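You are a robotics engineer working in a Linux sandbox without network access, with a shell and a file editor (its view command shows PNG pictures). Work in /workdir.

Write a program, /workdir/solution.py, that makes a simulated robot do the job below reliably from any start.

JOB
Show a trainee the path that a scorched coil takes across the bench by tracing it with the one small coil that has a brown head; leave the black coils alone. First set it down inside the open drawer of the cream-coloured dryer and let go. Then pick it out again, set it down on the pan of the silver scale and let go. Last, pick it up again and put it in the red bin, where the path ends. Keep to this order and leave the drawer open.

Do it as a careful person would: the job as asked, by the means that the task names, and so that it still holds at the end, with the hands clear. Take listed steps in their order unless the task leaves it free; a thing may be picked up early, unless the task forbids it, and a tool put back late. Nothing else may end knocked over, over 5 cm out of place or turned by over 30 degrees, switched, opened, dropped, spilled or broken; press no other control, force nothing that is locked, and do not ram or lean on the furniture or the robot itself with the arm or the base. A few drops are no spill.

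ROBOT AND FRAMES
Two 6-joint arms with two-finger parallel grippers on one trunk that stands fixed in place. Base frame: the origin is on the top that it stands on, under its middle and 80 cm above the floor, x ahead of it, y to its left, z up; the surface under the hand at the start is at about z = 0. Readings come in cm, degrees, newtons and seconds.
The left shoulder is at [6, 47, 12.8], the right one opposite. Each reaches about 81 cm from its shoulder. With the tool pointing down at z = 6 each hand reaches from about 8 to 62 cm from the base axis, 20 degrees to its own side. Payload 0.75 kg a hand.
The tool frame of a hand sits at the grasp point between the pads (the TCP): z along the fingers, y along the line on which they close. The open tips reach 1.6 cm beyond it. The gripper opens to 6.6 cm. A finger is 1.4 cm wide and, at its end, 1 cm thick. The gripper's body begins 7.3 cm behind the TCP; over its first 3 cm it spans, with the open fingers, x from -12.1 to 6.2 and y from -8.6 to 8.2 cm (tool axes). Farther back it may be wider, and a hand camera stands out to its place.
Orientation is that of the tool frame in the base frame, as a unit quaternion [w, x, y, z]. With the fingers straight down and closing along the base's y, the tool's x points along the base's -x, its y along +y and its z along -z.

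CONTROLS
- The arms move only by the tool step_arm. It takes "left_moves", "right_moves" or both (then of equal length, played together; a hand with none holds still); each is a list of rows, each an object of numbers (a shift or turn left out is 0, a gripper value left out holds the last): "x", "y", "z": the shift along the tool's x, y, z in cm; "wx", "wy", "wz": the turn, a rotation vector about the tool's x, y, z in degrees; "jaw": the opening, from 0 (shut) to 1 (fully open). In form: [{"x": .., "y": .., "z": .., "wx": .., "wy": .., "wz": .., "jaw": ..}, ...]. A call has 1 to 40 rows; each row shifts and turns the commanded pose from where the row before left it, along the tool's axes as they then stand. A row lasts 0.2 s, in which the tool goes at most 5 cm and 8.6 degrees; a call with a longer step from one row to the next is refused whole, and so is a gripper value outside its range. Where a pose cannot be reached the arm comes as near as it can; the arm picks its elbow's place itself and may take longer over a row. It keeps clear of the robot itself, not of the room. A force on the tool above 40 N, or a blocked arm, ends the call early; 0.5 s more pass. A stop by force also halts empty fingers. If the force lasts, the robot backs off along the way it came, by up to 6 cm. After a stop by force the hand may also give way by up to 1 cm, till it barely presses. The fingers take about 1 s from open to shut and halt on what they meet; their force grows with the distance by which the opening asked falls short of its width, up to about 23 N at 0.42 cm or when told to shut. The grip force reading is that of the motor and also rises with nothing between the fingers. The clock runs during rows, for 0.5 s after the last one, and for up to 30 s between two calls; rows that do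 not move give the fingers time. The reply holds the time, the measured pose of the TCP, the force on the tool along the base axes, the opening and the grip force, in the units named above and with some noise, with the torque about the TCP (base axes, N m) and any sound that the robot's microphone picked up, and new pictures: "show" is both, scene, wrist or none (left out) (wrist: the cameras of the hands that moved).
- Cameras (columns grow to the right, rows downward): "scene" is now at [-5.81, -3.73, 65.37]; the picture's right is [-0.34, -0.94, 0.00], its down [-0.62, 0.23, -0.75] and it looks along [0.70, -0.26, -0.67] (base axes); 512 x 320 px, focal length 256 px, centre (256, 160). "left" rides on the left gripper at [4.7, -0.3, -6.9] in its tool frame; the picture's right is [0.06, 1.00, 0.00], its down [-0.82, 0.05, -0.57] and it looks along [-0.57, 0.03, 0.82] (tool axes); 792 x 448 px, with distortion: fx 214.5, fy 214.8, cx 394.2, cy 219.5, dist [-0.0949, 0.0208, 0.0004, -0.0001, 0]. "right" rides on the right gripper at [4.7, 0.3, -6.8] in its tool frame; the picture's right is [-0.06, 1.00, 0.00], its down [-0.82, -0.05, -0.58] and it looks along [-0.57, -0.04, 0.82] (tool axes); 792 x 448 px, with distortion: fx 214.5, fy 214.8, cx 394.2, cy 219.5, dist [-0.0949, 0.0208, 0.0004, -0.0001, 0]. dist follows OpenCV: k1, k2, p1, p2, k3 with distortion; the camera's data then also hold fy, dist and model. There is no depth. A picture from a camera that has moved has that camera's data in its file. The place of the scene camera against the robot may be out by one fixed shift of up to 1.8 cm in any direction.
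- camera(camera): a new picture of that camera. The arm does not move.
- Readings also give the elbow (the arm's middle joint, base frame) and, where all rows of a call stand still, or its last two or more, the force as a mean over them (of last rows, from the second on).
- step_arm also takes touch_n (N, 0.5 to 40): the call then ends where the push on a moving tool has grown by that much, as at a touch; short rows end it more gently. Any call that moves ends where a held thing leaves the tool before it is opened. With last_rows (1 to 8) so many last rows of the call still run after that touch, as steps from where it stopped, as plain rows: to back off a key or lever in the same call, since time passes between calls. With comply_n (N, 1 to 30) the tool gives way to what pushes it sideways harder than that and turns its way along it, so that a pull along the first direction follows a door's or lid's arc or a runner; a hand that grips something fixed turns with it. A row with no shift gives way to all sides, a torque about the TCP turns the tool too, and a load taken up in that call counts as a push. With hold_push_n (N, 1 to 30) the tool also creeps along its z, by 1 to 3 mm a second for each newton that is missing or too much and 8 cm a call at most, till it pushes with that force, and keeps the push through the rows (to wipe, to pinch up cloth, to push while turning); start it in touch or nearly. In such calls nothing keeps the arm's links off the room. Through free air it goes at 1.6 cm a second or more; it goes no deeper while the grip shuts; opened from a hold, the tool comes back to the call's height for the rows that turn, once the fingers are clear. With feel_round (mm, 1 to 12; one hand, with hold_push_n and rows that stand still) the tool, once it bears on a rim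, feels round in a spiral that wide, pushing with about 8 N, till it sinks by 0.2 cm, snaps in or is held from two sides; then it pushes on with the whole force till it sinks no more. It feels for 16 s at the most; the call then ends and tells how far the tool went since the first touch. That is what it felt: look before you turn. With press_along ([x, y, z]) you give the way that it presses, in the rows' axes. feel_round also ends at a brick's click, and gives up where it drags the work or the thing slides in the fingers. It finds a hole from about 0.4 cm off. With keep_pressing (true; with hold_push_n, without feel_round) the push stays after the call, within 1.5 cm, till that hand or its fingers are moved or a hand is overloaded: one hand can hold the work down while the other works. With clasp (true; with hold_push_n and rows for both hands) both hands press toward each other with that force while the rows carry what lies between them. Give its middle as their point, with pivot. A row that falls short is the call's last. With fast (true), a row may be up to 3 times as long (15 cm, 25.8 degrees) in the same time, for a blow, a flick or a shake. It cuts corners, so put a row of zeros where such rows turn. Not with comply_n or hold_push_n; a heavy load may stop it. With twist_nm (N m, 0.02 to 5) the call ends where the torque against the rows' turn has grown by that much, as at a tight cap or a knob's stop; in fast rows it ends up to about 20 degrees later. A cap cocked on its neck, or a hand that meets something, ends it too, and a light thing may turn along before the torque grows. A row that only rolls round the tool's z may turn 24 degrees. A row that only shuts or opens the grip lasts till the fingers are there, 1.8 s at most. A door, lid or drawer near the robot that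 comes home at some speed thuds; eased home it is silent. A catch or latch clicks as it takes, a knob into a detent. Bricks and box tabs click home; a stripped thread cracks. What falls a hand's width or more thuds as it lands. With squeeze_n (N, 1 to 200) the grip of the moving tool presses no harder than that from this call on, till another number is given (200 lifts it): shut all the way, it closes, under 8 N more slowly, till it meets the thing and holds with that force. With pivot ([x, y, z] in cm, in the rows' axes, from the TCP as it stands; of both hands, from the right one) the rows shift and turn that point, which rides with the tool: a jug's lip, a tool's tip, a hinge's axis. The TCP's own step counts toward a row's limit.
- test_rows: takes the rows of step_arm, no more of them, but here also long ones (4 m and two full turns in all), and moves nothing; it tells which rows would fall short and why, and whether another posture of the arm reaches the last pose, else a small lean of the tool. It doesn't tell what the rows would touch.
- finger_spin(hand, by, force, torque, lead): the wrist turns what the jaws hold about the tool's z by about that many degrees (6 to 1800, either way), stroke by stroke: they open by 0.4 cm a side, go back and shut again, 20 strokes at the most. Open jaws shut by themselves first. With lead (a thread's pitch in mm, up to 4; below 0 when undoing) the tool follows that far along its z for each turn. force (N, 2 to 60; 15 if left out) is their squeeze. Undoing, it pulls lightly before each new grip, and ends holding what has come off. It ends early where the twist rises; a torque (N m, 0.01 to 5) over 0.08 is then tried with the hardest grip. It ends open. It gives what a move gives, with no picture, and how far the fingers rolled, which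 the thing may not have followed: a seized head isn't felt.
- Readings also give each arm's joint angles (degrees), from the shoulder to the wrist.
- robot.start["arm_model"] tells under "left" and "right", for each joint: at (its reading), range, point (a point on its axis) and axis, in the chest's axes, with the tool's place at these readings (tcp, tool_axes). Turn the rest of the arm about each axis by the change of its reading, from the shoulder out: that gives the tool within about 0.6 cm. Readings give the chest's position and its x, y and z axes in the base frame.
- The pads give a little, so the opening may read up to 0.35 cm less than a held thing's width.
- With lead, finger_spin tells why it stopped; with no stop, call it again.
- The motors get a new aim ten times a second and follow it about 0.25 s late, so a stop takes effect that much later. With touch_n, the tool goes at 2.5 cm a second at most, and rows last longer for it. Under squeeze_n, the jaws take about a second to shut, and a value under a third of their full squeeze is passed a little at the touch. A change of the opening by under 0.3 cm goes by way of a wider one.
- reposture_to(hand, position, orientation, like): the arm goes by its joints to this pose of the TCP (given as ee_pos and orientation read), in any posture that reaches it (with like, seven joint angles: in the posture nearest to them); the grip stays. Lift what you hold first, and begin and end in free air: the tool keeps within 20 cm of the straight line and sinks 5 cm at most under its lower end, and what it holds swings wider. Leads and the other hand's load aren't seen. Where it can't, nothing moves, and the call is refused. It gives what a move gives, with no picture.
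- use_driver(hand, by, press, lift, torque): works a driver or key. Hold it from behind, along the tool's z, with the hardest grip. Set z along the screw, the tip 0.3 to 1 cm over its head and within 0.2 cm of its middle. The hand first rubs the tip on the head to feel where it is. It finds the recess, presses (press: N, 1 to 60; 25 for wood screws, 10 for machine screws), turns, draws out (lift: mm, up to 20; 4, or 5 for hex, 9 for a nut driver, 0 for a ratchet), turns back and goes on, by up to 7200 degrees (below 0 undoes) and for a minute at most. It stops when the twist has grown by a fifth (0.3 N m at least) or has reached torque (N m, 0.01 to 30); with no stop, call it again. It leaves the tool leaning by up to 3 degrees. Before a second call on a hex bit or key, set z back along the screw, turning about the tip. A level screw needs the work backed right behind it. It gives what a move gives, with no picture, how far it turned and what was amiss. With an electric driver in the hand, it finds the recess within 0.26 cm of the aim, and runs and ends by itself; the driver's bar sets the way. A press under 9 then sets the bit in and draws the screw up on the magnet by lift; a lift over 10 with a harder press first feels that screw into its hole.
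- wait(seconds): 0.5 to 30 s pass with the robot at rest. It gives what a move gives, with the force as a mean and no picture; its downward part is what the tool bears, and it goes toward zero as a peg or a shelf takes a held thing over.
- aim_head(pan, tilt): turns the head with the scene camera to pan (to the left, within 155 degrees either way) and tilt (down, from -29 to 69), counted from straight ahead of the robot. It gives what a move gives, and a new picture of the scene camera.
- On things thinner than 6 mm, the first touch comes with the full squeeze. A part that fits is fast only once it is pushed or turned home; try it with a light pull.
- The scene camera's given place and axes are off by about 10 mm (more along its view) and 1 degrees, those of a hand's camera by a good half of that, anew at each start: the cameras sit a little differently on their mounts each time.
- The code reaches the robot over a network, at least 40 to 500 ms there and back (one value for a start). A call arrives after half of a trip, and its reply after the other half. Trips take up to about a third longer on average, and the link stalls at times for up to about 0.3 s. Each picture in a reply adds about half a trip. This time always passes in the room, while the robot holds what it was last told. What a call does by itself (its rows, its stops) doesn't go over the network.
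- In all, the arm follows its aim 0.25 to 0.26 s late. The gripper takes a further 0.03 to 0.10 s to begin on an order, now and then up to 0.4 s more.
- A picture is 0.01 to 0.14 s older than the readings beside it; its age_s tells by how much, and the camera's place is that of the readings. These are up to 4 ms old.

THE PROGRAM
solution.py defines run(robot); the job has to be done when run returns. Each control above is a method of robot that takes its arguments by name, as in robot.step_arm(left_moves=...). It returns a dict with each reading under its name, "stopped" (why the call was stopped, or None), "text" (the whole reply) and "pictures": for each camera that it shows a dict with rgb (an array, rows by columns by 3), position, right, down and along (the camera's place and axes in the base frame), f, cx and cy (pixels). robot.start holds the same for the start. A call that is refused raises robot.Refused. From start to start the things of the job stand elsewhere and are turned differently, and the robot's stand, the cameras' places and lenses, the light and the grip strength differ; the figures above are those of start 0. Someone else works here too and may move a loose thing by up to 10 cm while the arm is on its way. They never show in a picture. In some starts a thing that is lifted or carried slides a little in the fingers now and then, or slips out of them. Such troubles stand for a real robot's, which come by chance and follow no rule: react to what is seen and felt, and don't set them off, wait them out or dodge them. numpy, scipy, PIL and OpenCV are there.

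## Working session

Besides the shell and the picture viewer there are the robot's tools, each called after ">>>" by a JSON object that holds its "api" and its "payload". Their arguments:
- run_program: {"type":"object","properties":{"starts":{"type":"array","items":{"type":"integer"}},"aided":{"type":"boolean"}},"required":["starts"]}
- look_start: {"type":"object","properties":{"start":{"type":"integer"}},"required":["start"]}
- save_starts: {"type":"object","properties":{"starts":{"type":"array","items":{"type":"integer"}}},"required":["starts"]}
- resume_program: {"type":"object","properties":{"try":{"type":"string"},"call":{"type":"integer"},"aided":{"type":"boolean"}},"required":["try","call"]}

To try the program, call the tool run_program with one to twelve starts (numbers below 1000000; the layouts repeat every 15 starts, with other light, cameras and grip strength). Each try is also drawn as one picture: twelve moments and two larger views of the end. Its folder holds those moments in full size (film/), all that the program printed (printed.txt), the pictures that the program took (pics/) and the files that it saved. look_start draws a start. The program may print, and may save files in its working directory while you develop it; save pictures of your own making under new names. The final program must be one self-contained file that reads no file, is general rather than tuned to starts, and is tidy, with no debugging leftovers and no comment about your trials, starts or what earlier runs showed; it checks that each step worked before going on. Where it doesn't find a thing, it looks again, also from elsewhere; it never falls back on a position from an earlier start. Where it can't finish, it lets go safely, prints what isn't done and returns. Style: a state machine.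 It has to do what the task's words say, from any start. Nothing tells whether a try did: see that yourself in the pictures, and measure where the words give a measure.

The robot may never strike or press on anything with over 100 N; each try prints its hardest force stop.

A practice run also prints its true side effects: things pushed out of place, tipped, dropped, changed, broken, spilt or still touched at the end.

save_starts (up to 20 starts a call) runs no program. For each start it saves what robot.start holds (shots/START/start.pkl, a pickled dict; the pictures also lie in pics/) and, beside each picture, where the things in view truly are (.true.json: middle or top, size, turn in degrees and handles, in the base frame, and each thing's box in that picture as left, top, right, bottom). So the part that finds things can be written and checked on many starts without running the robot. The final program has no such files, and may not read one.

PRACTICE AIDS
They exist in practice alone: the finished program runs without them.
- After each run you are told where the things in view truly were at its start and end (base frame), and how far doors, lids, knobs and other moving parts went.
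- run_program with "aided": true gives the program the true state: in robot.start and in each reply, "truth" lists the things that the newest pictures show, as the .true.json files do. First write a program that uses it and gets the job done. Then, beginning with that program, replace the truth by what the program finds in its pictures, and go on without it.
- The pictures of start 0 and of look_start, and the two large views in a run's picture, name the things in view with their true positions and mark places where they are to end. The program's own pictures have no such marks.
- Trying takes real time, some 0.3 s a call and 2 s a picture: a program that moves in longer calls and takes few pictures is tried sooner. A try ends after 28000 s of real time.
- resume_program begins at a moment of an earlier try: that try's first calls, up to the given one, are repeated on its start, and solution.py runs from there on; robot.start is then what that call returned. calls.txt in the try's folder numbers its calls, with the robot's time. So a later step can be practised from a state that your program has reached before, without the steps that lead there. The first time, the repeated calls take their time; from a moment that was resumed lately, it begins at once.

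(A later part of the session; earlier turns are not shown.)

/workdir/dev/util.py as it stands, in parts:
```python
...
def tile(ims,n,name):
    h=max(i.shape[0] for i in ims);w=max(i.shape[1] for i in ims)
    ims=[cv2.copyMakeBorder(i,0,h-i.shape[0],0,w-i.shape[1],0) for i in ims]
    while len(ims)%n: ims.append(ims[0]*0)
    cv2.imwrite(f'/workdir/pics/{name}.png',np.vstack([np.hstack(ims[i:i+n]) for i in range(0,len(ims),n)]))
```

```bash
cd /workdir && cat dev/e5.py dev/e4.py dev/xlib.py dev/util.py dev/vis.py dev/data.py dev/dims.py; ls; cat t14.py
```

```text
def run(robot):
    import pickle
    np.set_printoptions(precision=1,suppress=True,linewidth=150)
    log=[robot.start]
    try:
        for side in("left","right"):
            arm=Arm(robot,side)
            if side=="left" and arm.tool.origin[1]>30: continue
            a=stance_of(arm.tool,side)
            arm.travel([a,np.r_[a[0],min(a[1],45),PARK[2]+4,a[3],PARK[4:]],PARK])
            print(side,stance_of(arm.tool,side),arm.reply[side+'_joint angles'])
        for p,t in[(-30,55),(10,55),(-65,62)]: log.append(robot.aim_head(pan=p,tilt=t))
    finally: pickle.dump(log,open('log.pkl','wb'))
def run(robot):
    x=X(robot); x.rep=lambda tag='':None
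    def head(p,t):
        x.last=robot.aim_head(pan=p,tilt=t); x.log.append(x.last)
    th=lambda n:[t for t in robot.start['truth'] if t['name']==n and t.get('centre',[0,0])[1]<25][0]
    D,S,B,T=[th(n) for n in('dryer drawer tray','parts scale pan','reject bin','coil part')]
    az=lambda p:np.degrees(np.arctan2(p[1]+47,p[0]-6))
    try:
        x.go([31,-47,32],tool(0,0),show='wrist')
        head(-35,55); head(0,55)
        yd=D['top'][1]
        for yaw,pitch,xx,z in[(0,0,33,24),(0,0,33,16),(0,20,31,24),(0,40,27,24),(50,0,33,24),(100,0,35,24),(160,0,38,25),(60,0,33,24),(-50,0,33,24),(-100,0,35,24),(-150,0,38,25),(-60,0,33,24),(0,0,33,24)]:
            x.go([xx,yd,z],tool(yaw,pitch),show='wrist' if yaw not in(60,-60) else 'none')
        s=np.array(S['top']);a=az(s);u=Rz(a)[:,0]
        x.go(s-u*9+[0,0,22],tool(a,10),show='wrist')
        x.go(s-u*6+[0,0,18],tool(a,25),show='wrist')
        s=np.array(B['centre']);a=az(s);u=Rz(a)[:,0]
        x.go(s-u*12+[0,0,20],tool(a,25),show='wrist')
        x.go(s-u*7+[0,0,14],tool(a,40),show='wrist')
        c=np.array(T['centre']); ring=c+Rz(T['yaw'])[:,0]*1.95; ring[2]=5.35
        yaw=az(c)+(T['yaw']-90-az(c)+90)%180-90
        x.go(ring+[0,0,18],tool(az(c),0),show='wrist')
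        x.go(ring+[0,0,12],tool(yaw,0),show='wrist')
        x.go(ring+[0,0,7],tool(yaw,0),jaw=.6,show='wrist')
        x.go(ring+[0,0,4],tool(yaw,0),show='wrist')
        x.go(ring+[0,0,4],tool(yaw,20),show='wrist')
        x.go(ring+[0,0,14],tool(yaw,0))
    finally: x.save()
import numpy as np, pickle, cv2
from scipy.spatial.transform import Rotation as Rot
np.set_printoptions(precision=2,suppress=True,linewidth=150)
def quatR(q): return Rot.from_quat([q[1],q[2],q[3],q[0]]).as_matrix()
DOWN=np.array([[-1,0,0],[0,1,0],[0,0,-1.]])
def Rz(a): return Rot.from_euler('z',a,degrees=True).as_matrix()
def Ry(a): return Rot.from_euler('y',a,degrees=True).as_matrix()
def tool(yaw,pitch=0): return Rz(yaw)@Ry(-pitch)@DOWN
class X:
    def __init__(s,robot):
        s.r=robot; s.last=robot.start; s.log=[robot.start]
        s.p=np.array(s.last['right_ee_pos']); s.R=quatR(s.last['right_orientation'])
    def meas(s): return np.array(s.last['right_ee_pos']),quatR(s.last['right_orientation'])
    def rows(s,p,R,step=3.0,ang=7.0,jaw=None):
        rv=Rot.from_matrix(s.R.T@R).as_rotvec(degrees=True)
        n=int(max(1,np.ceil(np.linalg.norm(p-s.p)/step),np.ceil(np.linalg.norm(rv)/ang)))
        out=[];Rc=s.R
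        for i in range(n):
            d=Rc.T@(p-s.p)/n; w=rv/n
            row=dict(x=d[0],y=d[1],z=d[2],wx=w[0],wy=w[1],wz=w[2])
            if jaw is not None: row['jaw']=jaw
            out.append({k:float(v) for k,v in row.items()}); Rc=Rc@Rot.from_rotvec(w,degrees=True).as_matrix()
        return out
    def go(s,p,R=None,step=3.0,jaw=None,tag='',**kw):
        p=np.array(p,float); R=s.R if R is None else R
        s.last=s.r.step_arm(right_moves=s.rows(p,R,step,jaw=jaw),**kw); s.p,s.R=p,R
        s.log.append(s.last); s.rep(tag); return s.last
    def rep(s,tag=''):
        mp,mR=s.meas()
        print(tag,'t',s.last['time'],'cmd',s.p,'err',mp-s.p,'rot',Rot.from_matrix(mR@s.R.T).as_rotvec(degrees=True),'F',s.last['right_contact_force'],'op',s.last['right_opening'],s.last['right_grasp_force'],'stop',s.last['stopped'])
    def cam(s,c):
        s.last=s.r.camera(camera=c); s.log.append(s.last); return s.last
    def save(s): pickle.dump(s.log,open('log.pkl','wb'))
    def settle(s,p,R=None,tol=0.12,n=5,**kw):
        p=np.array(p,float); s.go(p,R,tag='go',**kw)
        for i in range(n):
            e=p-s.meas()[0]
            if np.abs(e).max()<tol: break
            s.go(s.p+0.8*e,tag='  fix'); print('      left',p-s.meas()[0])
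    def coil(s):
        T=[t for t in s.last['truth'] if t['name']=='coil part' and t['centre'][1]<25][0]
        print('   coil',T); return T
    def thing(s,n): return [t for t in s.last['truth'] if t['name']==n][0]
import numpy as np,cv2,pickle,json,glob
from scipy.spatial.transform import Rotation as Rot
np.set_printoptions(precision=2,suppress=True,linewidth=170)
def quatR(q): return Rot.from_quat([q[1],q[2],q[3],q[0]]).as_matrix()
def proj(p,P):
    R=np.array([p['right'],p['down'],p['along']]);c=(np.asarray(P,float)-p['position'])@R.T
    x=c[...,:2]/np.maximum(c[...,2:],1e-3)
    if 'dist' in p:
        k1,k2,p1,p2,k3=p['dist'];r2=(x**2).sum(-1,keepdims=True);x=x*(1+k1*r2+k2*r2*r2)
    return x*[p['f'],p.get('fy',p['f'])]+[p['cx'],p['cy']]
def ray(p,uv):
    K=np.array([[p['f'],0,p['cx']],[0,p.get('fy',p['f']),p['cy']],[0,0,1]])
    x=cv2.undistortPointsIter(np.array(uv,float).reshape(-1,1,2),K,np.array(p.get('dist',np.zeros(5)),float),None,None,(3,50,1e-9))[:,0]
    return np.c_[x,np.ones(len(x))]@np.array([p['right'],p['down'],p['along']])
def tri(obs):
    A=np.zeros((3,3));b=np.zeros(3);rs=[]
    for p,uv in obs:
        d=ray(p,uv)[0];d/=np.linalg.norm(d);M=np.eye(3)-np.outer(d,d);A+=M;b+=M@p['position'];rs.append((M,p['position']))
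    X=np.linalg.solve(A,b);return X,[round(float(np.linalg.norm(M@(X-o))),2) for M,o in rs]
def topview(p,z,x0,x1,y0,y1,k=14,grid=5):
    xs=x1-np.arange(int((x1-x0)*k))/k;ys=y1-np.arange(int((y1-y0)*k))/k
    P=np.stack(np.broadcast_arrays(xs[:,None],ys[None,:],z),-1);uv=proj(p,P).astype(np.float32)
    im=cv2.remap(np.ascontiguousarray(p['rgb'][:,:,::-1]),uv[...,0],uv[...,1],cv2.INTER_CUBIC)
    for x in range(int(np.ceil(x0/grid))*grid,int(x1)+1,grid):
        for y in range(int(np.ceil(y0/grid))*grid,int(y1)+1,grid): cv2.circle(im,(int((y1-y)*k),int((x1-x)*k)),1,(0,255,255),-1)
        cv2.putText(im,str(x),(0,int((x1-x)*k)),0,0.35,(0,255,255))
    for y in range(int(np.ceil(y0/grid))*grid,int(y1)+1,grid): cv2.putText(im,str(y),(int((y1-y)*k)-8,10),0,0.35,(0,255,255))
    return im
def tile(ims,n,name):
    h=max(i.shape[0] for i in ims);w=max(i.shape[1] for i in ims)
    ims=[cv2.copyMakeBorder(i,0,h-i.shape[0],0,w-i.shape[1],0) for i in ims]
    while len(ims)%n: ims.append(ims[0]*0)
    cv2.imwrite(f'/workdir/pics/{name}.png',np.vstack([np.hstack(ims[i:i+n]) for i in range(0,len(ims),n)]))
from util import *
def draw(view,rgb,outline,pose,k=1,im=None,col=(0,255,255)):
    if im is None: im=cv2.resize(np.ascontiguousarray(rgb[:,:,::-1]),None,fx=k,fy=k,interpolation=cv2.INTER_CUBIC)
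    eye=pose.local(view.camera.origin)
    m,r,f,b=outline[:,:12].reshape(-1,4,3).swapaxes(0,1)
    v=(((eye-m)*f).sum(1)>0)!=(((eye-m)*b).sum(1)>0)
    a=(view.project(pose.place(m-r*.3))+.5)*k-.5;e=(view.project(pose.place(m+r*.3))+.5)*k-.5
    for p,q in zip(a[v],e[v]):
        if np.abs(p).max()<1e4: cv2.line(im,tuple(np.int32(p*16)),tuple(np.int32(q*16)),col,1,cv2.LINE_AA,4)
    return im
def crop(view,im,point,r,k,size=None):
    c=(view.project(point)+.5)*k
    o=cv2.getRectSubPix(im,(int(2*r*k),int(2*r*k)),(float(c[0]),float(c[1])))
    return o if size is None else cv2.resize(o,(size,size),interpolation=cv2.INTER_AREA)
def label(im,t):
    cv2.putText(im,t,(3,13),0,0.42,(0,0,0),3);cv2.putText(im,t,(3,13),0,0.42,(0,255,255),1);return im
import sys;sys.path.insert(0,'/workdir/dev')
from util import *
def surveys():
    out={}
    for s in[15,16,17,19,21,23,25,27,28]:
        L=pickle.load(open(f'/workdir/runs/007_start{s}/log.pkl','rb'));out[s]=(L[0],[r['pictures']['scene'] for r in L[1:]])
    for s in[3,5,7,9,11]:
        L=pickle.load(open(f'/workdir/runs/006_start{s}/log.pkl','rb'));out[s]=(L[0],[r['pictures']['scene'] for r in L[2:4]])
    return out
import sys,time;sys.path.insert(0,'/workdir/dev')
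from vis import *
from p1_core import *
from util import tile
def finger(v):
    return np.array([v['a'],v['g'],1.6]),np.array([-v['a'],v['g'],1.6]),np.array([v['cx'],v['cy'],-1]),np.array([v['dx'],v['dy'],-2])
FD=dict(a=.48,g=.03,cx=.73,cy=1.9,dx=-1.83,dy=.4)
def fingers(v,op):
    out=[]
    for s in(-1,1):
        A,B,C,D=[(P+[0,op/2,0])*[1,s,1] for P in finger(v)]
        for a,b,w in((C,A,1),(A,B,3),(B,D,1)):
            if s<0: a,b=b,a
            out.append(edge(a,b,X-Z,0*Z,SHADE,-1,0.25,w))
    return np.vstack(out)
def hide(view,tcp,op):
    m=np.ones(view.clear.shape,np.uint8)
    for s in(-1,1):
        P=np.array([[-2.6,.3,-5],[-1.83,.25,-2],[-.5,-.1,1.7],[.6,-.1,1.7],[.95,2.6,-2],[2.4,.9,-4.3],[2.5,9,-4.4],[0,9,-6.5]])
        P=(P+[0,op/2,0])*[1,s,1];P=np.vstack([np.linspace(a,b,6) for a,b in zip(P,P[1:])])
        q=view.project(tcp.place(P));q=np.vstack([q,[[q[-1,0],2000],[q[0,0],2000]]])
        cv2.fillPoly(m,[np.int32(q)],0)
    m[400:]=0
    view.clear=cv2.erode(m,np.ones((5,5))).astype(np.float32)
DD=dict(x0=8.5,x1=30,w=12,kr=1.5,px0=-9.5,px1=-8.7,pw=12,pz=9,ww=10,wz=5.5,hx=-12.9,hw=5.1,hr=.5,hz=6.8,ww0=4.5,wz0=10.8,wz1=13,fw=9.8,fx1=9.2)
def dryer(d,sp=2.):
    top=mark(rectangle(d['x0'],d['x1'],-d['w'],d['w']),14,SHADE,0,sp)
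    knobs=[mark(oval(13,y,d['kr'],d['kr'],6),14.3,SHADE,-1,sp,1.5) for y in(0,8.5)]
    button=mark(oval(13,-8.5,1.2,1.2,6),14.6,GREEN,1,sp,1.5)
    plate=mark(rectangle(d['px0'],d['px1'],-d['pw'],d['pw']),d['pz'],SHADE,0,sp,.6)
    walls=[edge((d['px1'],s*d['ww'],d['wz']),(d['x0'],s*d['ww'],d['wz']),Z,0*Z,SHADE,0,sp) for s in(-1,1)]
    floor=[edge((-7,s*d['fw'],3),(8,s*d['fw'],3),-s*Y,0*Z,SHADE,0,sp) for s in(-1,1)]
    handle=mark(rectangle(d['hx']-d['hr'],d['hx']+d['hr'],-d['hw'],d['hw']),d['hz'],SHADE,-1,sp,1.5)
    face=Pose(np.array([d['x0'],0,0]),np.array([-Y,Z,-X]).T)
    window=set_at(mark(rectangle(-d['ww0'],d['ww0'],d['wz0'],d['wz1']),0,SHADE,-1,sp,1.5),face)
    return np.vstack([top,*knobs,button,plate,*walls,*floor,handle,window])
SD=dict(x0=-12.7,x1=9.1,w=8.4,cut=1.2,lx0=-11.5,lx1=-9.3,ly0=-3.1,ly1=2.7,br=.9)
def scale(d,sp=1.5):
    return np.vstack([mark(rectangle(d['x0'],d['x1'],-d['w'],d['w'],d['cut']),1.8,SHADE,0,sp),
        mark(rectangle(d['lx0'],d['lx1'],d['ly0'],d['ly1']),1.8,SHADE,0,sp,.7),mark(oval(-10.4,-5.5,d['br'],d['br'],6),2,SHADE,-1,sp,3)])
BD=dict(l=7,w=5,h=5,cut=.3)
def binm(d,sp=1.5): return prism(rectangle(-d['w'],d['w'],-d['l'],d['l'],d['cut']),0,d['h'],RED,1,sp)
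CD=dict(l=2.3,w=.35,h=1.3,rx=1.95,rt=.28,rw=.85,rh=1.35)
def coil(d):
    bar=prism(rectangle(-d['l'],d['l'],-d['w'],d['w']),0,d['h'],SHADE,-1,.45)
    ring=prism(oval(0,0,d['rw'],d['rh'],12),-d['rt'],d['rt'],BROWN,1,.6)
    return np.vstack([bar,set_at(ring,Pose(np.array([d['rx'],0,6.7-d['rh']]),np.array([Y,Z,X]).T))])
def tp(t,name,dyaw=0):
    for x in t:
        if x['name']==name and (name!='coil part' or x['centre'][1]<25):
            c=x.get('centre',x.get('top'));z=x['foot_top_z'][0] if name=='coil part' else 0
            return Pose(np.array([c[0],c[1],z]),turn(Z,x['yaw']+dyaw))
def refine(build,d,items,doubt,step,iters=3,frozen=()):
    """items: [view,pose]; alternate pose fits and coordinate search on the dimensions"""
    for it in range(iters):
        ms=[]
        for x in items:
            x[1],m=fit(x[0],build(d,*x[3:]),x[1],np.array(doubt)*(1 if it==0 else .4),slacks=(9,4.5,1.5,0) if it==0 else (1,0),sway=None if it==0 else .7);ms.append(m)
        def tot(dd):
            o=None if len(items[0])>3 else build(dd)
            return np.mean([x[0].match(build(dd,*x[3:]) if o is None else o,Pose(x[1].origin[None],x[1].axes[None]))[0] for x in items])
        for k in d:
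            if k in frozen: continue
            c=d[k]+np.linspace(-1,1,9)*step*(1 if it<iters-1 else .4);d[k]=round(float(c[np.argmax([tot({**d,k:v}) for v in c])]),3)
        print(it,np.array(ms),round(tot(d),3))
    print(d);return d
def wrist_view(r,mount,h='right'):
    v=View(r['pictures'][h]);tcp=Pose(np.array(r[h+'_ee_pos']),quatR(r[h+'_orientation']))
    v.camera=tcp@mount;v.pivot=tcp.origin;v.sway=3.;v.tcp=tcp;hide(v,tcp,r[h+'_opening']);return v
def mount_of(S,h='right'):
    v=View(S['pictures'][h]);tcp=Pose(np.array(S[h+'_ee_pos']),quatR(S[h+'_orientation']))
    po,m=fit(v,fingers(FD,S[h+'_opening']),tcp,[.5,.5,.7,.3,.3,.5],slacks=(9,4.5,1.5,0),rounds=9,sway=0)
    return po.inverse()@v.camera
coil.txt
dev
mk.sh
pics
runs
shots
show_truth.py
solution.py
start0
t1.py
t10.py
t11.py
t12.py
t13.py
t14.py
t2.py
t3.py
t4.py
t5.py
t6.py
t7.py
t8.py
t9.py
import sys,time;sys.path.insert(0,'dev')
from data import *
from dims import tp
from vis import *
from all import *
class R: pass
ims=[]
for run,idx in[('004_start0',None),('006_start7',[1,21,22,23,24,25]),('006_start9',[1,21,22,23,24,25])]:
    L=pickle.load(open(f'runs/{run}/log.pkl','rb'));r=R();r.start=S=L[0];arm=Arm(r,'right');cam=HandCamera(arm)
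    B=Bench();B.poses.update(zip(STATIONS,[tp(S['truth'],'dryer drawer tray',90),tp(S['truth'],'parts scale pan',90),tp(S['truth'],'reject bin')]))
    for n in idx or [i for i,x in enumerate(L) if 'right' in x['pictures'] and 'time' in x and x['right_opening']>2]:
        arm.reply=L[n];v=cam.develop();t0=time.time();F=search_coil(v,B,4.5);rgb=L[n]['pictures']['right']['rgb']
        if not F: print(run,n,'none');continue
        po,m=F[0];parts=[v.match(o,po[None],unseen=0.1)[0] for o in(BAR_OUTLINE,RING_OUTLINE)]
        print(run,n,f'{cam.best_match:.2f}',cam.mount.origin,[round(f[1],2) for f in F],po.origin,rotation_vector(po.axes),f'{time.time()-t0:.1f}')
        ims.append(label(crop(v,draw(v,rgb,COIL_OUTLINE,po,2),po.place(COIL_MIDDLE),70,2,260),f'{run[-6:]}/{n} {m:.2f} b{parts[0]:.2f} r{parts[1]:.2f}'))
tile(ims,6,'m1')
```

View /workdir/start0/pics/000_scene.png

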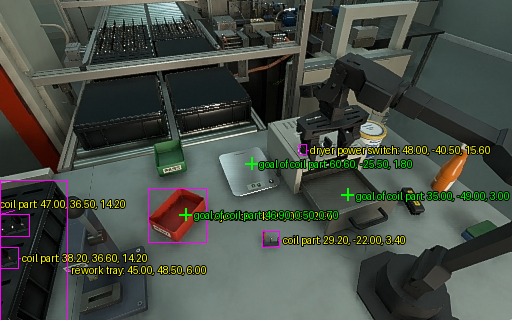

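```bash
cd /workdir && cat > t15.py <<'E'
import sys,time;sys.path.insert(0,'dev')
from data import *
L=pickle.load(open('runs/004_start0/log.pkl','rb'))
for t in L[0]['truth']: print(t)
print([k for k in L[7]])
print(L[7]['text'])
ims=[L[i]['pictures']['right']['rgb'][:,:,::-1].copy() for i in (7,9,32,54)]
tile(ims,2,'m1')
E
python t15.py; cat dev/e2.py; ls runs/004_start0; cat runs/004_start0/calls.txt | head -20
```

```text
{'name': 'coil part', 'centre': [29.2, -22.0, 3.4], 'size': [4.6, 1.7, 6.7], 'yaw': 73.0, 'tilt': 0, 'foot_top_z': [0.0, 6.7]}
{'name': 'dryer drawer tray', 'top': [35.0, -49.0, 3.0], 'size': [19.0, 14.0], 'yaw': -90.0}
{'name': 'parts scale pan', 'top': [60.6, -25.5, 1.8], 'size': [14.6, 14.0], 'yaw': -90.0}
{'name': 'reject bin', 'centre': [46.9, 0.5, 2.5], 'size': [10.0, 14.0, 5.0], 'yaw': -138.0, 'tilt': 0, 'foot_top_z': [0.0, 5.0]}
{'name': 'coil part', 'centre': [38.4, 48.8, 14.2], 'size': [4.6, 1.7, 6.7], 'yaw': -92.0, 'tilt': 0, 'foot_top_z': [10.8, 17.5]}
{'name': 'coil part', 'centre': [47.2, 48.6, 14.2], 'size': [4.6, 1.7, 6.7], 'yaw': -91.0, 'tilt': 0, 'foot_top_z': [10.8, 17.5]}
{'name': 'coil part', 'centre': [47.1, 42.5, 14.2], 'size': [4.6, 1.7, 6.7], 'yaw': -91.0, 'tilt': 0, 'foot_top_z': [10.8, 17.5]}
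{'name': 'coil part', 'centre': [47.3, 54.7, 14.2], 'size': [4.6, 1.7, 6.7], 'yaw': -91.0, 'tilt': 0, 'foot_top_z': [10.8, 17.5]}
{'name': 'coil part', 'centre': [29.5, 42.9, 14.2], 'size': [4.6, 1.7, 6.7], 'yaw': -91.0, 'tilt': 0, 'foot_top_z': [10.8, 17.5]}
{'name': 'coil part', 'centre': [38.2, 36.6, 14.2], 'size': [4.6, 1.7, 6.7], 'yaw': -91.0, 'tilt': 0, 'foot_top_z': [10.8, 17.5]}
{'name': 'coil part', 'centre': [29.7, 55.0, 14.2], 'size': [4.6, 1.7, 6.7], 'yaw': -91.0, 'tilt': 0, 'foot_top_z': [10.8, 17.5]}
{'name': 'coil part', 'centre': [38.7, 61.0, 14.2], 'size': [4.6, 1.7, 6.7], 'yaw': -91.0, 'tilt': 0, 'foot_top_z': [10.8, 17.5]}
{'name': 'coil part', 'centre': [47.0, 36.5, 14.2], 'size': [4.6, 1.7, 6.7], 'yaw': -91.0, 'tilt': 0, 'foot_top_z': [10.8, 17.5]}
{'name': 'dryer power switch', 'centre': [48.0, -40.5, 15.6], 'handles': [[48.0, -40.5, 16.1]], 'moves': 'turns', 'axis': [0.0, 0.0, -1.0], 'pivot': [48.0, -40.5, 14.0], 'now': 0.0, 'shut_open': [0.0, 90.0]}
{'name': 'coil part', 'centre': [29.8, 61.2, 14.2], 'size': [4.6, 1.7, 6.7], 'yaw': -90.0, 'tilt': 0, 'foot_top_z': [10.8, 17.5]}
{'name': 'rework tray', 'centre': [45.0, 48.5, 6.0], 'size': [32.6, 38.4, 12.0], 'yaw': -91.0, 'tilt': 0, 'foot_top_z': [0.0, 12.0]}
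['stopped', 'text', 'time', 'left_ee_pos', 'left_orientation', 'left_contact_force', 'left_moment', 'left_opening', 'left_grasp_force', 'left_joint angles', 'left_elbow', 'right_ee_pos', 'right_orientation', 'right_contact_force', 'right_moment', 'right_opening', 'right_grasp_force', 'right_joint angles', 'right_elbow', "right joints allow a turn about the tool's z of", 'chest position', 'chest axes', 'head pan, tilt', 'truth', 'pictures']
time: 8.7
left_ee_pos: [39.62, 47.09, 27.71]
left_orientation: [-0.006, 0.0, 1.0, 0.001]
left_contact_force: [2.3, 1.3, 2.0]
left_moment: [-0.11, 0.2, -0.03]
left_opening: 6.58
left_grasp_force: 0.0
left_joint angles: [-0.1, -3.3, 0.0, 84.5, -0.1, 99.5, -0.1]
left_elbow: [10.21, 46.84, 43.31]
right_ee_pos: [29.63, -20.45, 8.85]
right_orientation: [-0.006, 0.149, 0.989, -0.013]
right_contact_force: [-0.3, 0.5, -7.6]
right_moment: [0.27, -0.15, -0.02]
right_opening: 0.57
right_grasp_force: 14.1
right_joint angles: [48.5, 6.2, 0.0, 109.8, -0.2, 65.6, 65.6]
right_elbow: [12.11, -40.26, 42.01]
right joints allow a turn about the tool's z of: [110.0, -240.0]
chest position: [-0.01, 0.01, 12.8]
chest axes: [[1.0, 0.0, 0.0], [0.0, 1.0, 0.0], [0.0, 0.0, 1.0]]
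head pan, tilt: [-20.1, 41.7]
def run(robot):
    x=X(robot)
    def ringof():
        T=x.coil()
        c=np.array(T['centre']); a=np.radians(T['yaw']); u=np.array([np.cos(a),np.sin(a),0])
        ring=c+u*1.95; ring[2]=T['foot_top_z'][0]+5.35
        return ring,T['yaw']-90
    def pick(pitch):
        ring,yaw=ringof(); R=tool(yaw,pitch); tcp=ring-R[:,2]*1.0
        x.go(tcp+[0,0,8],R,jaw=0.6,show='wrist')
        x.go(tcp+[0,0,3],R)
        x.settle(tcp,R); x.cam('right'); x.coil()
        x.go(x.p,jaw=0.0,squeeze_n=15,show='wrist'); x.coil()
        x.go(x.p+[0,0,4],step=1.5,show='wrist'); x.coil()
        return tcp-ring+[0,0,5.35]
    def put(p,R):
        x.go(p+[0,0,10],R,show='both'); x.coil()
        x.go(p+[0,0,2],R,show='wrist'); x.coil()
        x.go(p+[0,0,1.2],R); x.coil()
        for i in range(8):
            x.go(x.p-[0,0,0.3],tag='down'); print('       z above',x.meas()[0][2]-p[2],x.coil()['foot_top_z'],x.last['right_moment'])
        x.cam('right')
        x.go(x.p,jaw=0.4,show='wrist'); x.coil()
        x.go(x.p+[0,0,6],step=1.5,show='wrist'); x.coil()
    try:
        off=pick(0)
        x.go(x.p+[0,0,9])
        put(np.array([32,-49,3.])+off,tool(0,0))
        off=pick(30)
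        x.go(x.p+[0,0,9])
        x.go([33,-25,22],tool(20,30))
        put(np.array([58,-22,1.8])+off,tool(20,30))
        off=pick(45)
        x.go(x.p+[0,0,6])
        put(np.array([46.9,0.5,0.7])+Rz(29)@off,tool(49,45))
    finally: x.save()
calls.txt
film
film.png
log.pkl
pics
printed.txt
solution.py
1 2.1 s step_arm
2 3.1 s step_arm
3 4.0 s step_arm
4 4.8 s step_arm
5 4.9 s camera
6 7.5 s step_arm
7 8.7 s step_arm
8 10.0 s step_arm
9 12.6 s step_arm
10 14.0 s step_arm
11 14.9 s step_arm
12 15.7 s step_arm
13 16.5 s step_arm
14 17.3 s step_arm
15 18.1 s step_arm
16 18.9 s step_arm
17 19.7 s step_arm
18 20.5 s step_arm
19 21.4 s step_arm
20 21.5 s camera
```

View /workdir/pics/m1.png

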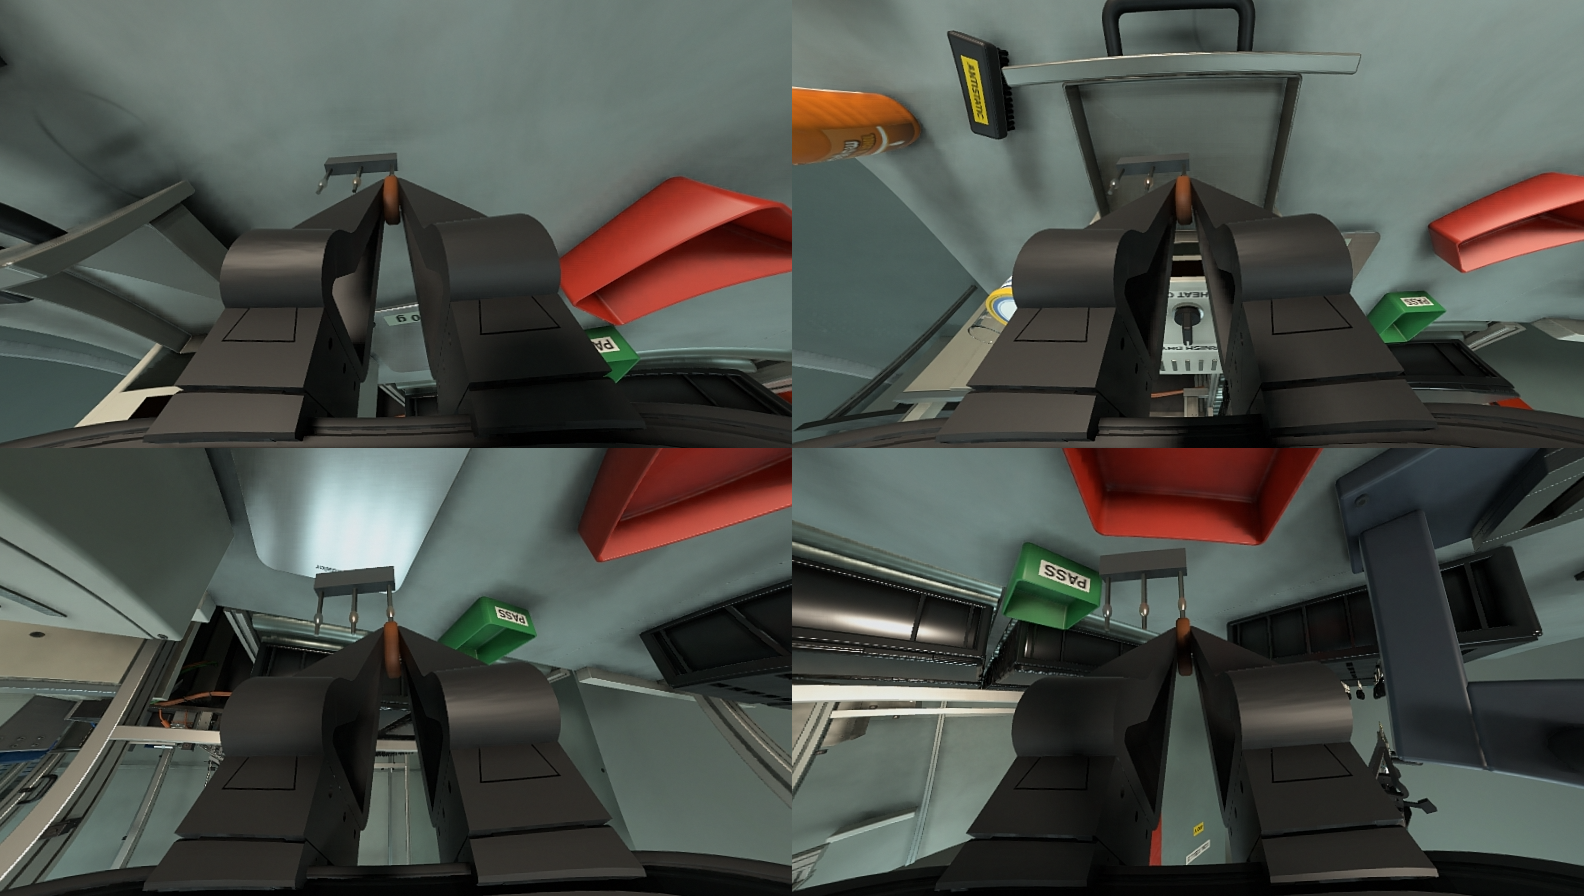

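```bash
cd /workdir && grep -E "^(down|  +z above)" runs/004_start0/printed.txt | cut -c1-190 | paste - - | awk '{$1=$1};1' | sed -e 's/rot \[[^]]*\]//' -e 's/stop None//' | cut -c1-200
```

```text
down t 15.7 cmd [ 32. -49. 10.25] err [0.17 0.02 0.34]  F [0.1, -0.4, 5.9] op 0.57 13.7  z above 1.2400000000000002 [4.5, 11.3] [-0.04, 0.3, 0.07]
down t 16.5 cmd [ 32. -49. 9.95] err [0.14 0.04 0.36]  F [0.8, -0.5, 5.3] op 0.57 13.8  z above 0.9600000000000009 [4.2, 11.0] [-0.02, 0.33, 0.05]
down t 17.3 cmd [ 32. -49. 9.65] err [0.2 0.04 0.37]  F [0.0, 0.4, 6.1] op 0.57 14.1  z above 0.6699999999999999 [3.9, 10.7] [-0.11, 0.29, 0.07]
down t 18.1 cmd [ 32. -49. 9.35] err [0.17 0.01 0.34]  F [-0.3, -0.6, 5.4] op 0.57 13.9  z above 0.33999999999999986 [3.6, 10.4] [-0.04, 0.28, 0.02]
down t 18.9 cmd [ 32. -49. 9.05] err [0.14 0.02 0.32]  F [0.5, -0.2, 5.6] op 0.57 14.0  z above 0.019999999999999574 [3.3, 10.0] [-0.05, 0.33, 0.05]
down t 19.7 cmd [ 32. -49. 8.75] err [0.14 0.06 0.39]  F [-0.3, -1.0, 5.0] op 0.57 14.8  z above -0.20999999999999908 [3.0, 9.8] [-0.05, 0.33, 0.04]
down t 20.5 cmd [ 32. -49. 8.45] err [0.29 0.04 0.61]  F [-0.2, 0.0, 14.2] op 0.57 14.3  z above -0.28999999999999915 [3.0, 9.7] [-0.01, 0.4, 0.03]
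down t 21.4 cmd [ 32. -49. 8.15] err [0.47 0.02 0.82]  F [3.1, -0.4, 18.5] op 0.58 14.5  z above -0.379999999999999 [3.0, 9.7] [-0.04, 0.36, 0.05]
down t 42.0 cmd [ 57.5 -22.02 8.92] err [0.16 0.18 0.37]  F [1.9, 1.9, 4.8] op 0.58 13.8  z above 1.2739745962155595 [3.3, 10.2] [-0.1, 0.3, -0.05]
down t 42.8 cmd [ 57.5 -22.02 8.62] err [0.12 0.14 0.32]  F [2.2, 0.6, 4.8] op 0.58 13.8  z above 0.9239745962155599 [2.9, 9.8] [-0.11, 0.31, -0.05]
down t 43.6 cmd [ 57.5 -22.02 8.32] err [0.11 0.15 0.4 ]  F [2.1, 1.7, 4.9] op 0.58 13.7  z above 0.703974596215561 [2.7, 9.6] [-0.07, 0.3, -0.02]
down t 44.4 cmd [ 57.5 -22.02 8.02] err [0.13 0.15 0.4 ]  F [2.2, 0.5, 5.0] op 0.58 14.9  z above 0.4039745962155603 [2.4, 9.3] [-0.08, 0.32, -0.02]
down t 45.2 cmd [ 57.5 -22.02 7.72] err [0.12 0.16 0.38]  F [0.5, 1.8, 4.7] op 0.58 14.1  z above 0.08397459621556003 [2.1, 9.0] [-0.1, 0.29, -0.03]
down t 46.1 cmd [ 57.5 -22.02 7.42] err [0.12 0.15 0.42]  F [2.1, 0.8, 5.1] op 0.58 13.8  z above -0.17602540378443976 [1.8, 8.7] [-0.1, 0.34, -0.04]
down t 46.9 cmd [ 57.5 -22.02 7.12] err [0.19 0.2 0.67]  F [3.3, 2.1, 7.4] op 0.58 14.4  z above -0.22602540378443958 [1.8, 8.7] [-0.07, 0.35, -0.05]
down t 47.7 cmd [ 57.5 -22.02 6.82] err [0.27 0.21 0.97]  F [1.7, 0.4, 9.8] op 0.58 13.7  z above -0.22602540378443958 [1.8, 8.7] [-0.13, 0.38, -0.09]
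down t 65.1 cmd [46.46 -0.06 7.66] err [ 0.16 -0.05 0.21]  F [2.2, 1.3, 4.8] op 0.6 13.9  z above 1.1128932188134533 [1.7, 8.6] [-0.2, 0.23, -0.02]
down t 66.0 cmd [46.46 -0.06 7.36] err [ 0.13 -0.05 0.19]  F [0.0, 0.8, 4.1] op 0.6 14.4  z above 0.792893218813453 [1.4, 8.3] [-0.21, 0.26, -0.02]
down t 66.8 cmd [46.46 -0.06 7.06] err [ 0.15 -0.04 0.15]  F [0.7, 1.2, 4.6] op 0.6 14.2  z above 0.4528932188134531 [1.0, 7.9] [-0.27, 0.23, 0.01]
down t 67.6 cmd [46.46 -0.06 6.76] err [0.2 0.01 0.12]  F [0.9, 0.1, 4.3] op 0.6 14.1  z above 0.12289321881345305 [0.7, 7.6] [-0.21, 0.29, -0.07]
down t 68.4 cmd [46.46 -0.06 6.46] err [0.18 0.01 0.22]  F [1.9, 1.5, 4.2] op 0.6 14.0  z above -0.07710678118654712 [0.5, 7.4] [-0.23, 0.29, -0.04]
down t 69.2 cmd [46.46 -0.06 6.16] err [0.2 0.06 0.41]  F [1.8, 1.6, 6.6] op 0.6 14.4  z above -0.18710678118654656 [0.4, 7.3] [-0.22, 0.27, -0.03]
down t 70.0 cmd [46.46 -0.06 5.86] err [0.24 0.11 0.69]  F [-0.4, -0.7, 8.2] op 0.6 14.5  z above -0.20710678118654702 [0.4, 7.3] [-0.23, 0.24, -0.03]
down t 70.9 cmd [46.46 -0.06 5.56] err [0.32 0.16 0.99]  F [-0.2, 1.0, 9.2] op 0.6 13.9  z above -0.20710678118654702 [0.4, 7.3] [-0.29, 0.31, -0.03]
```

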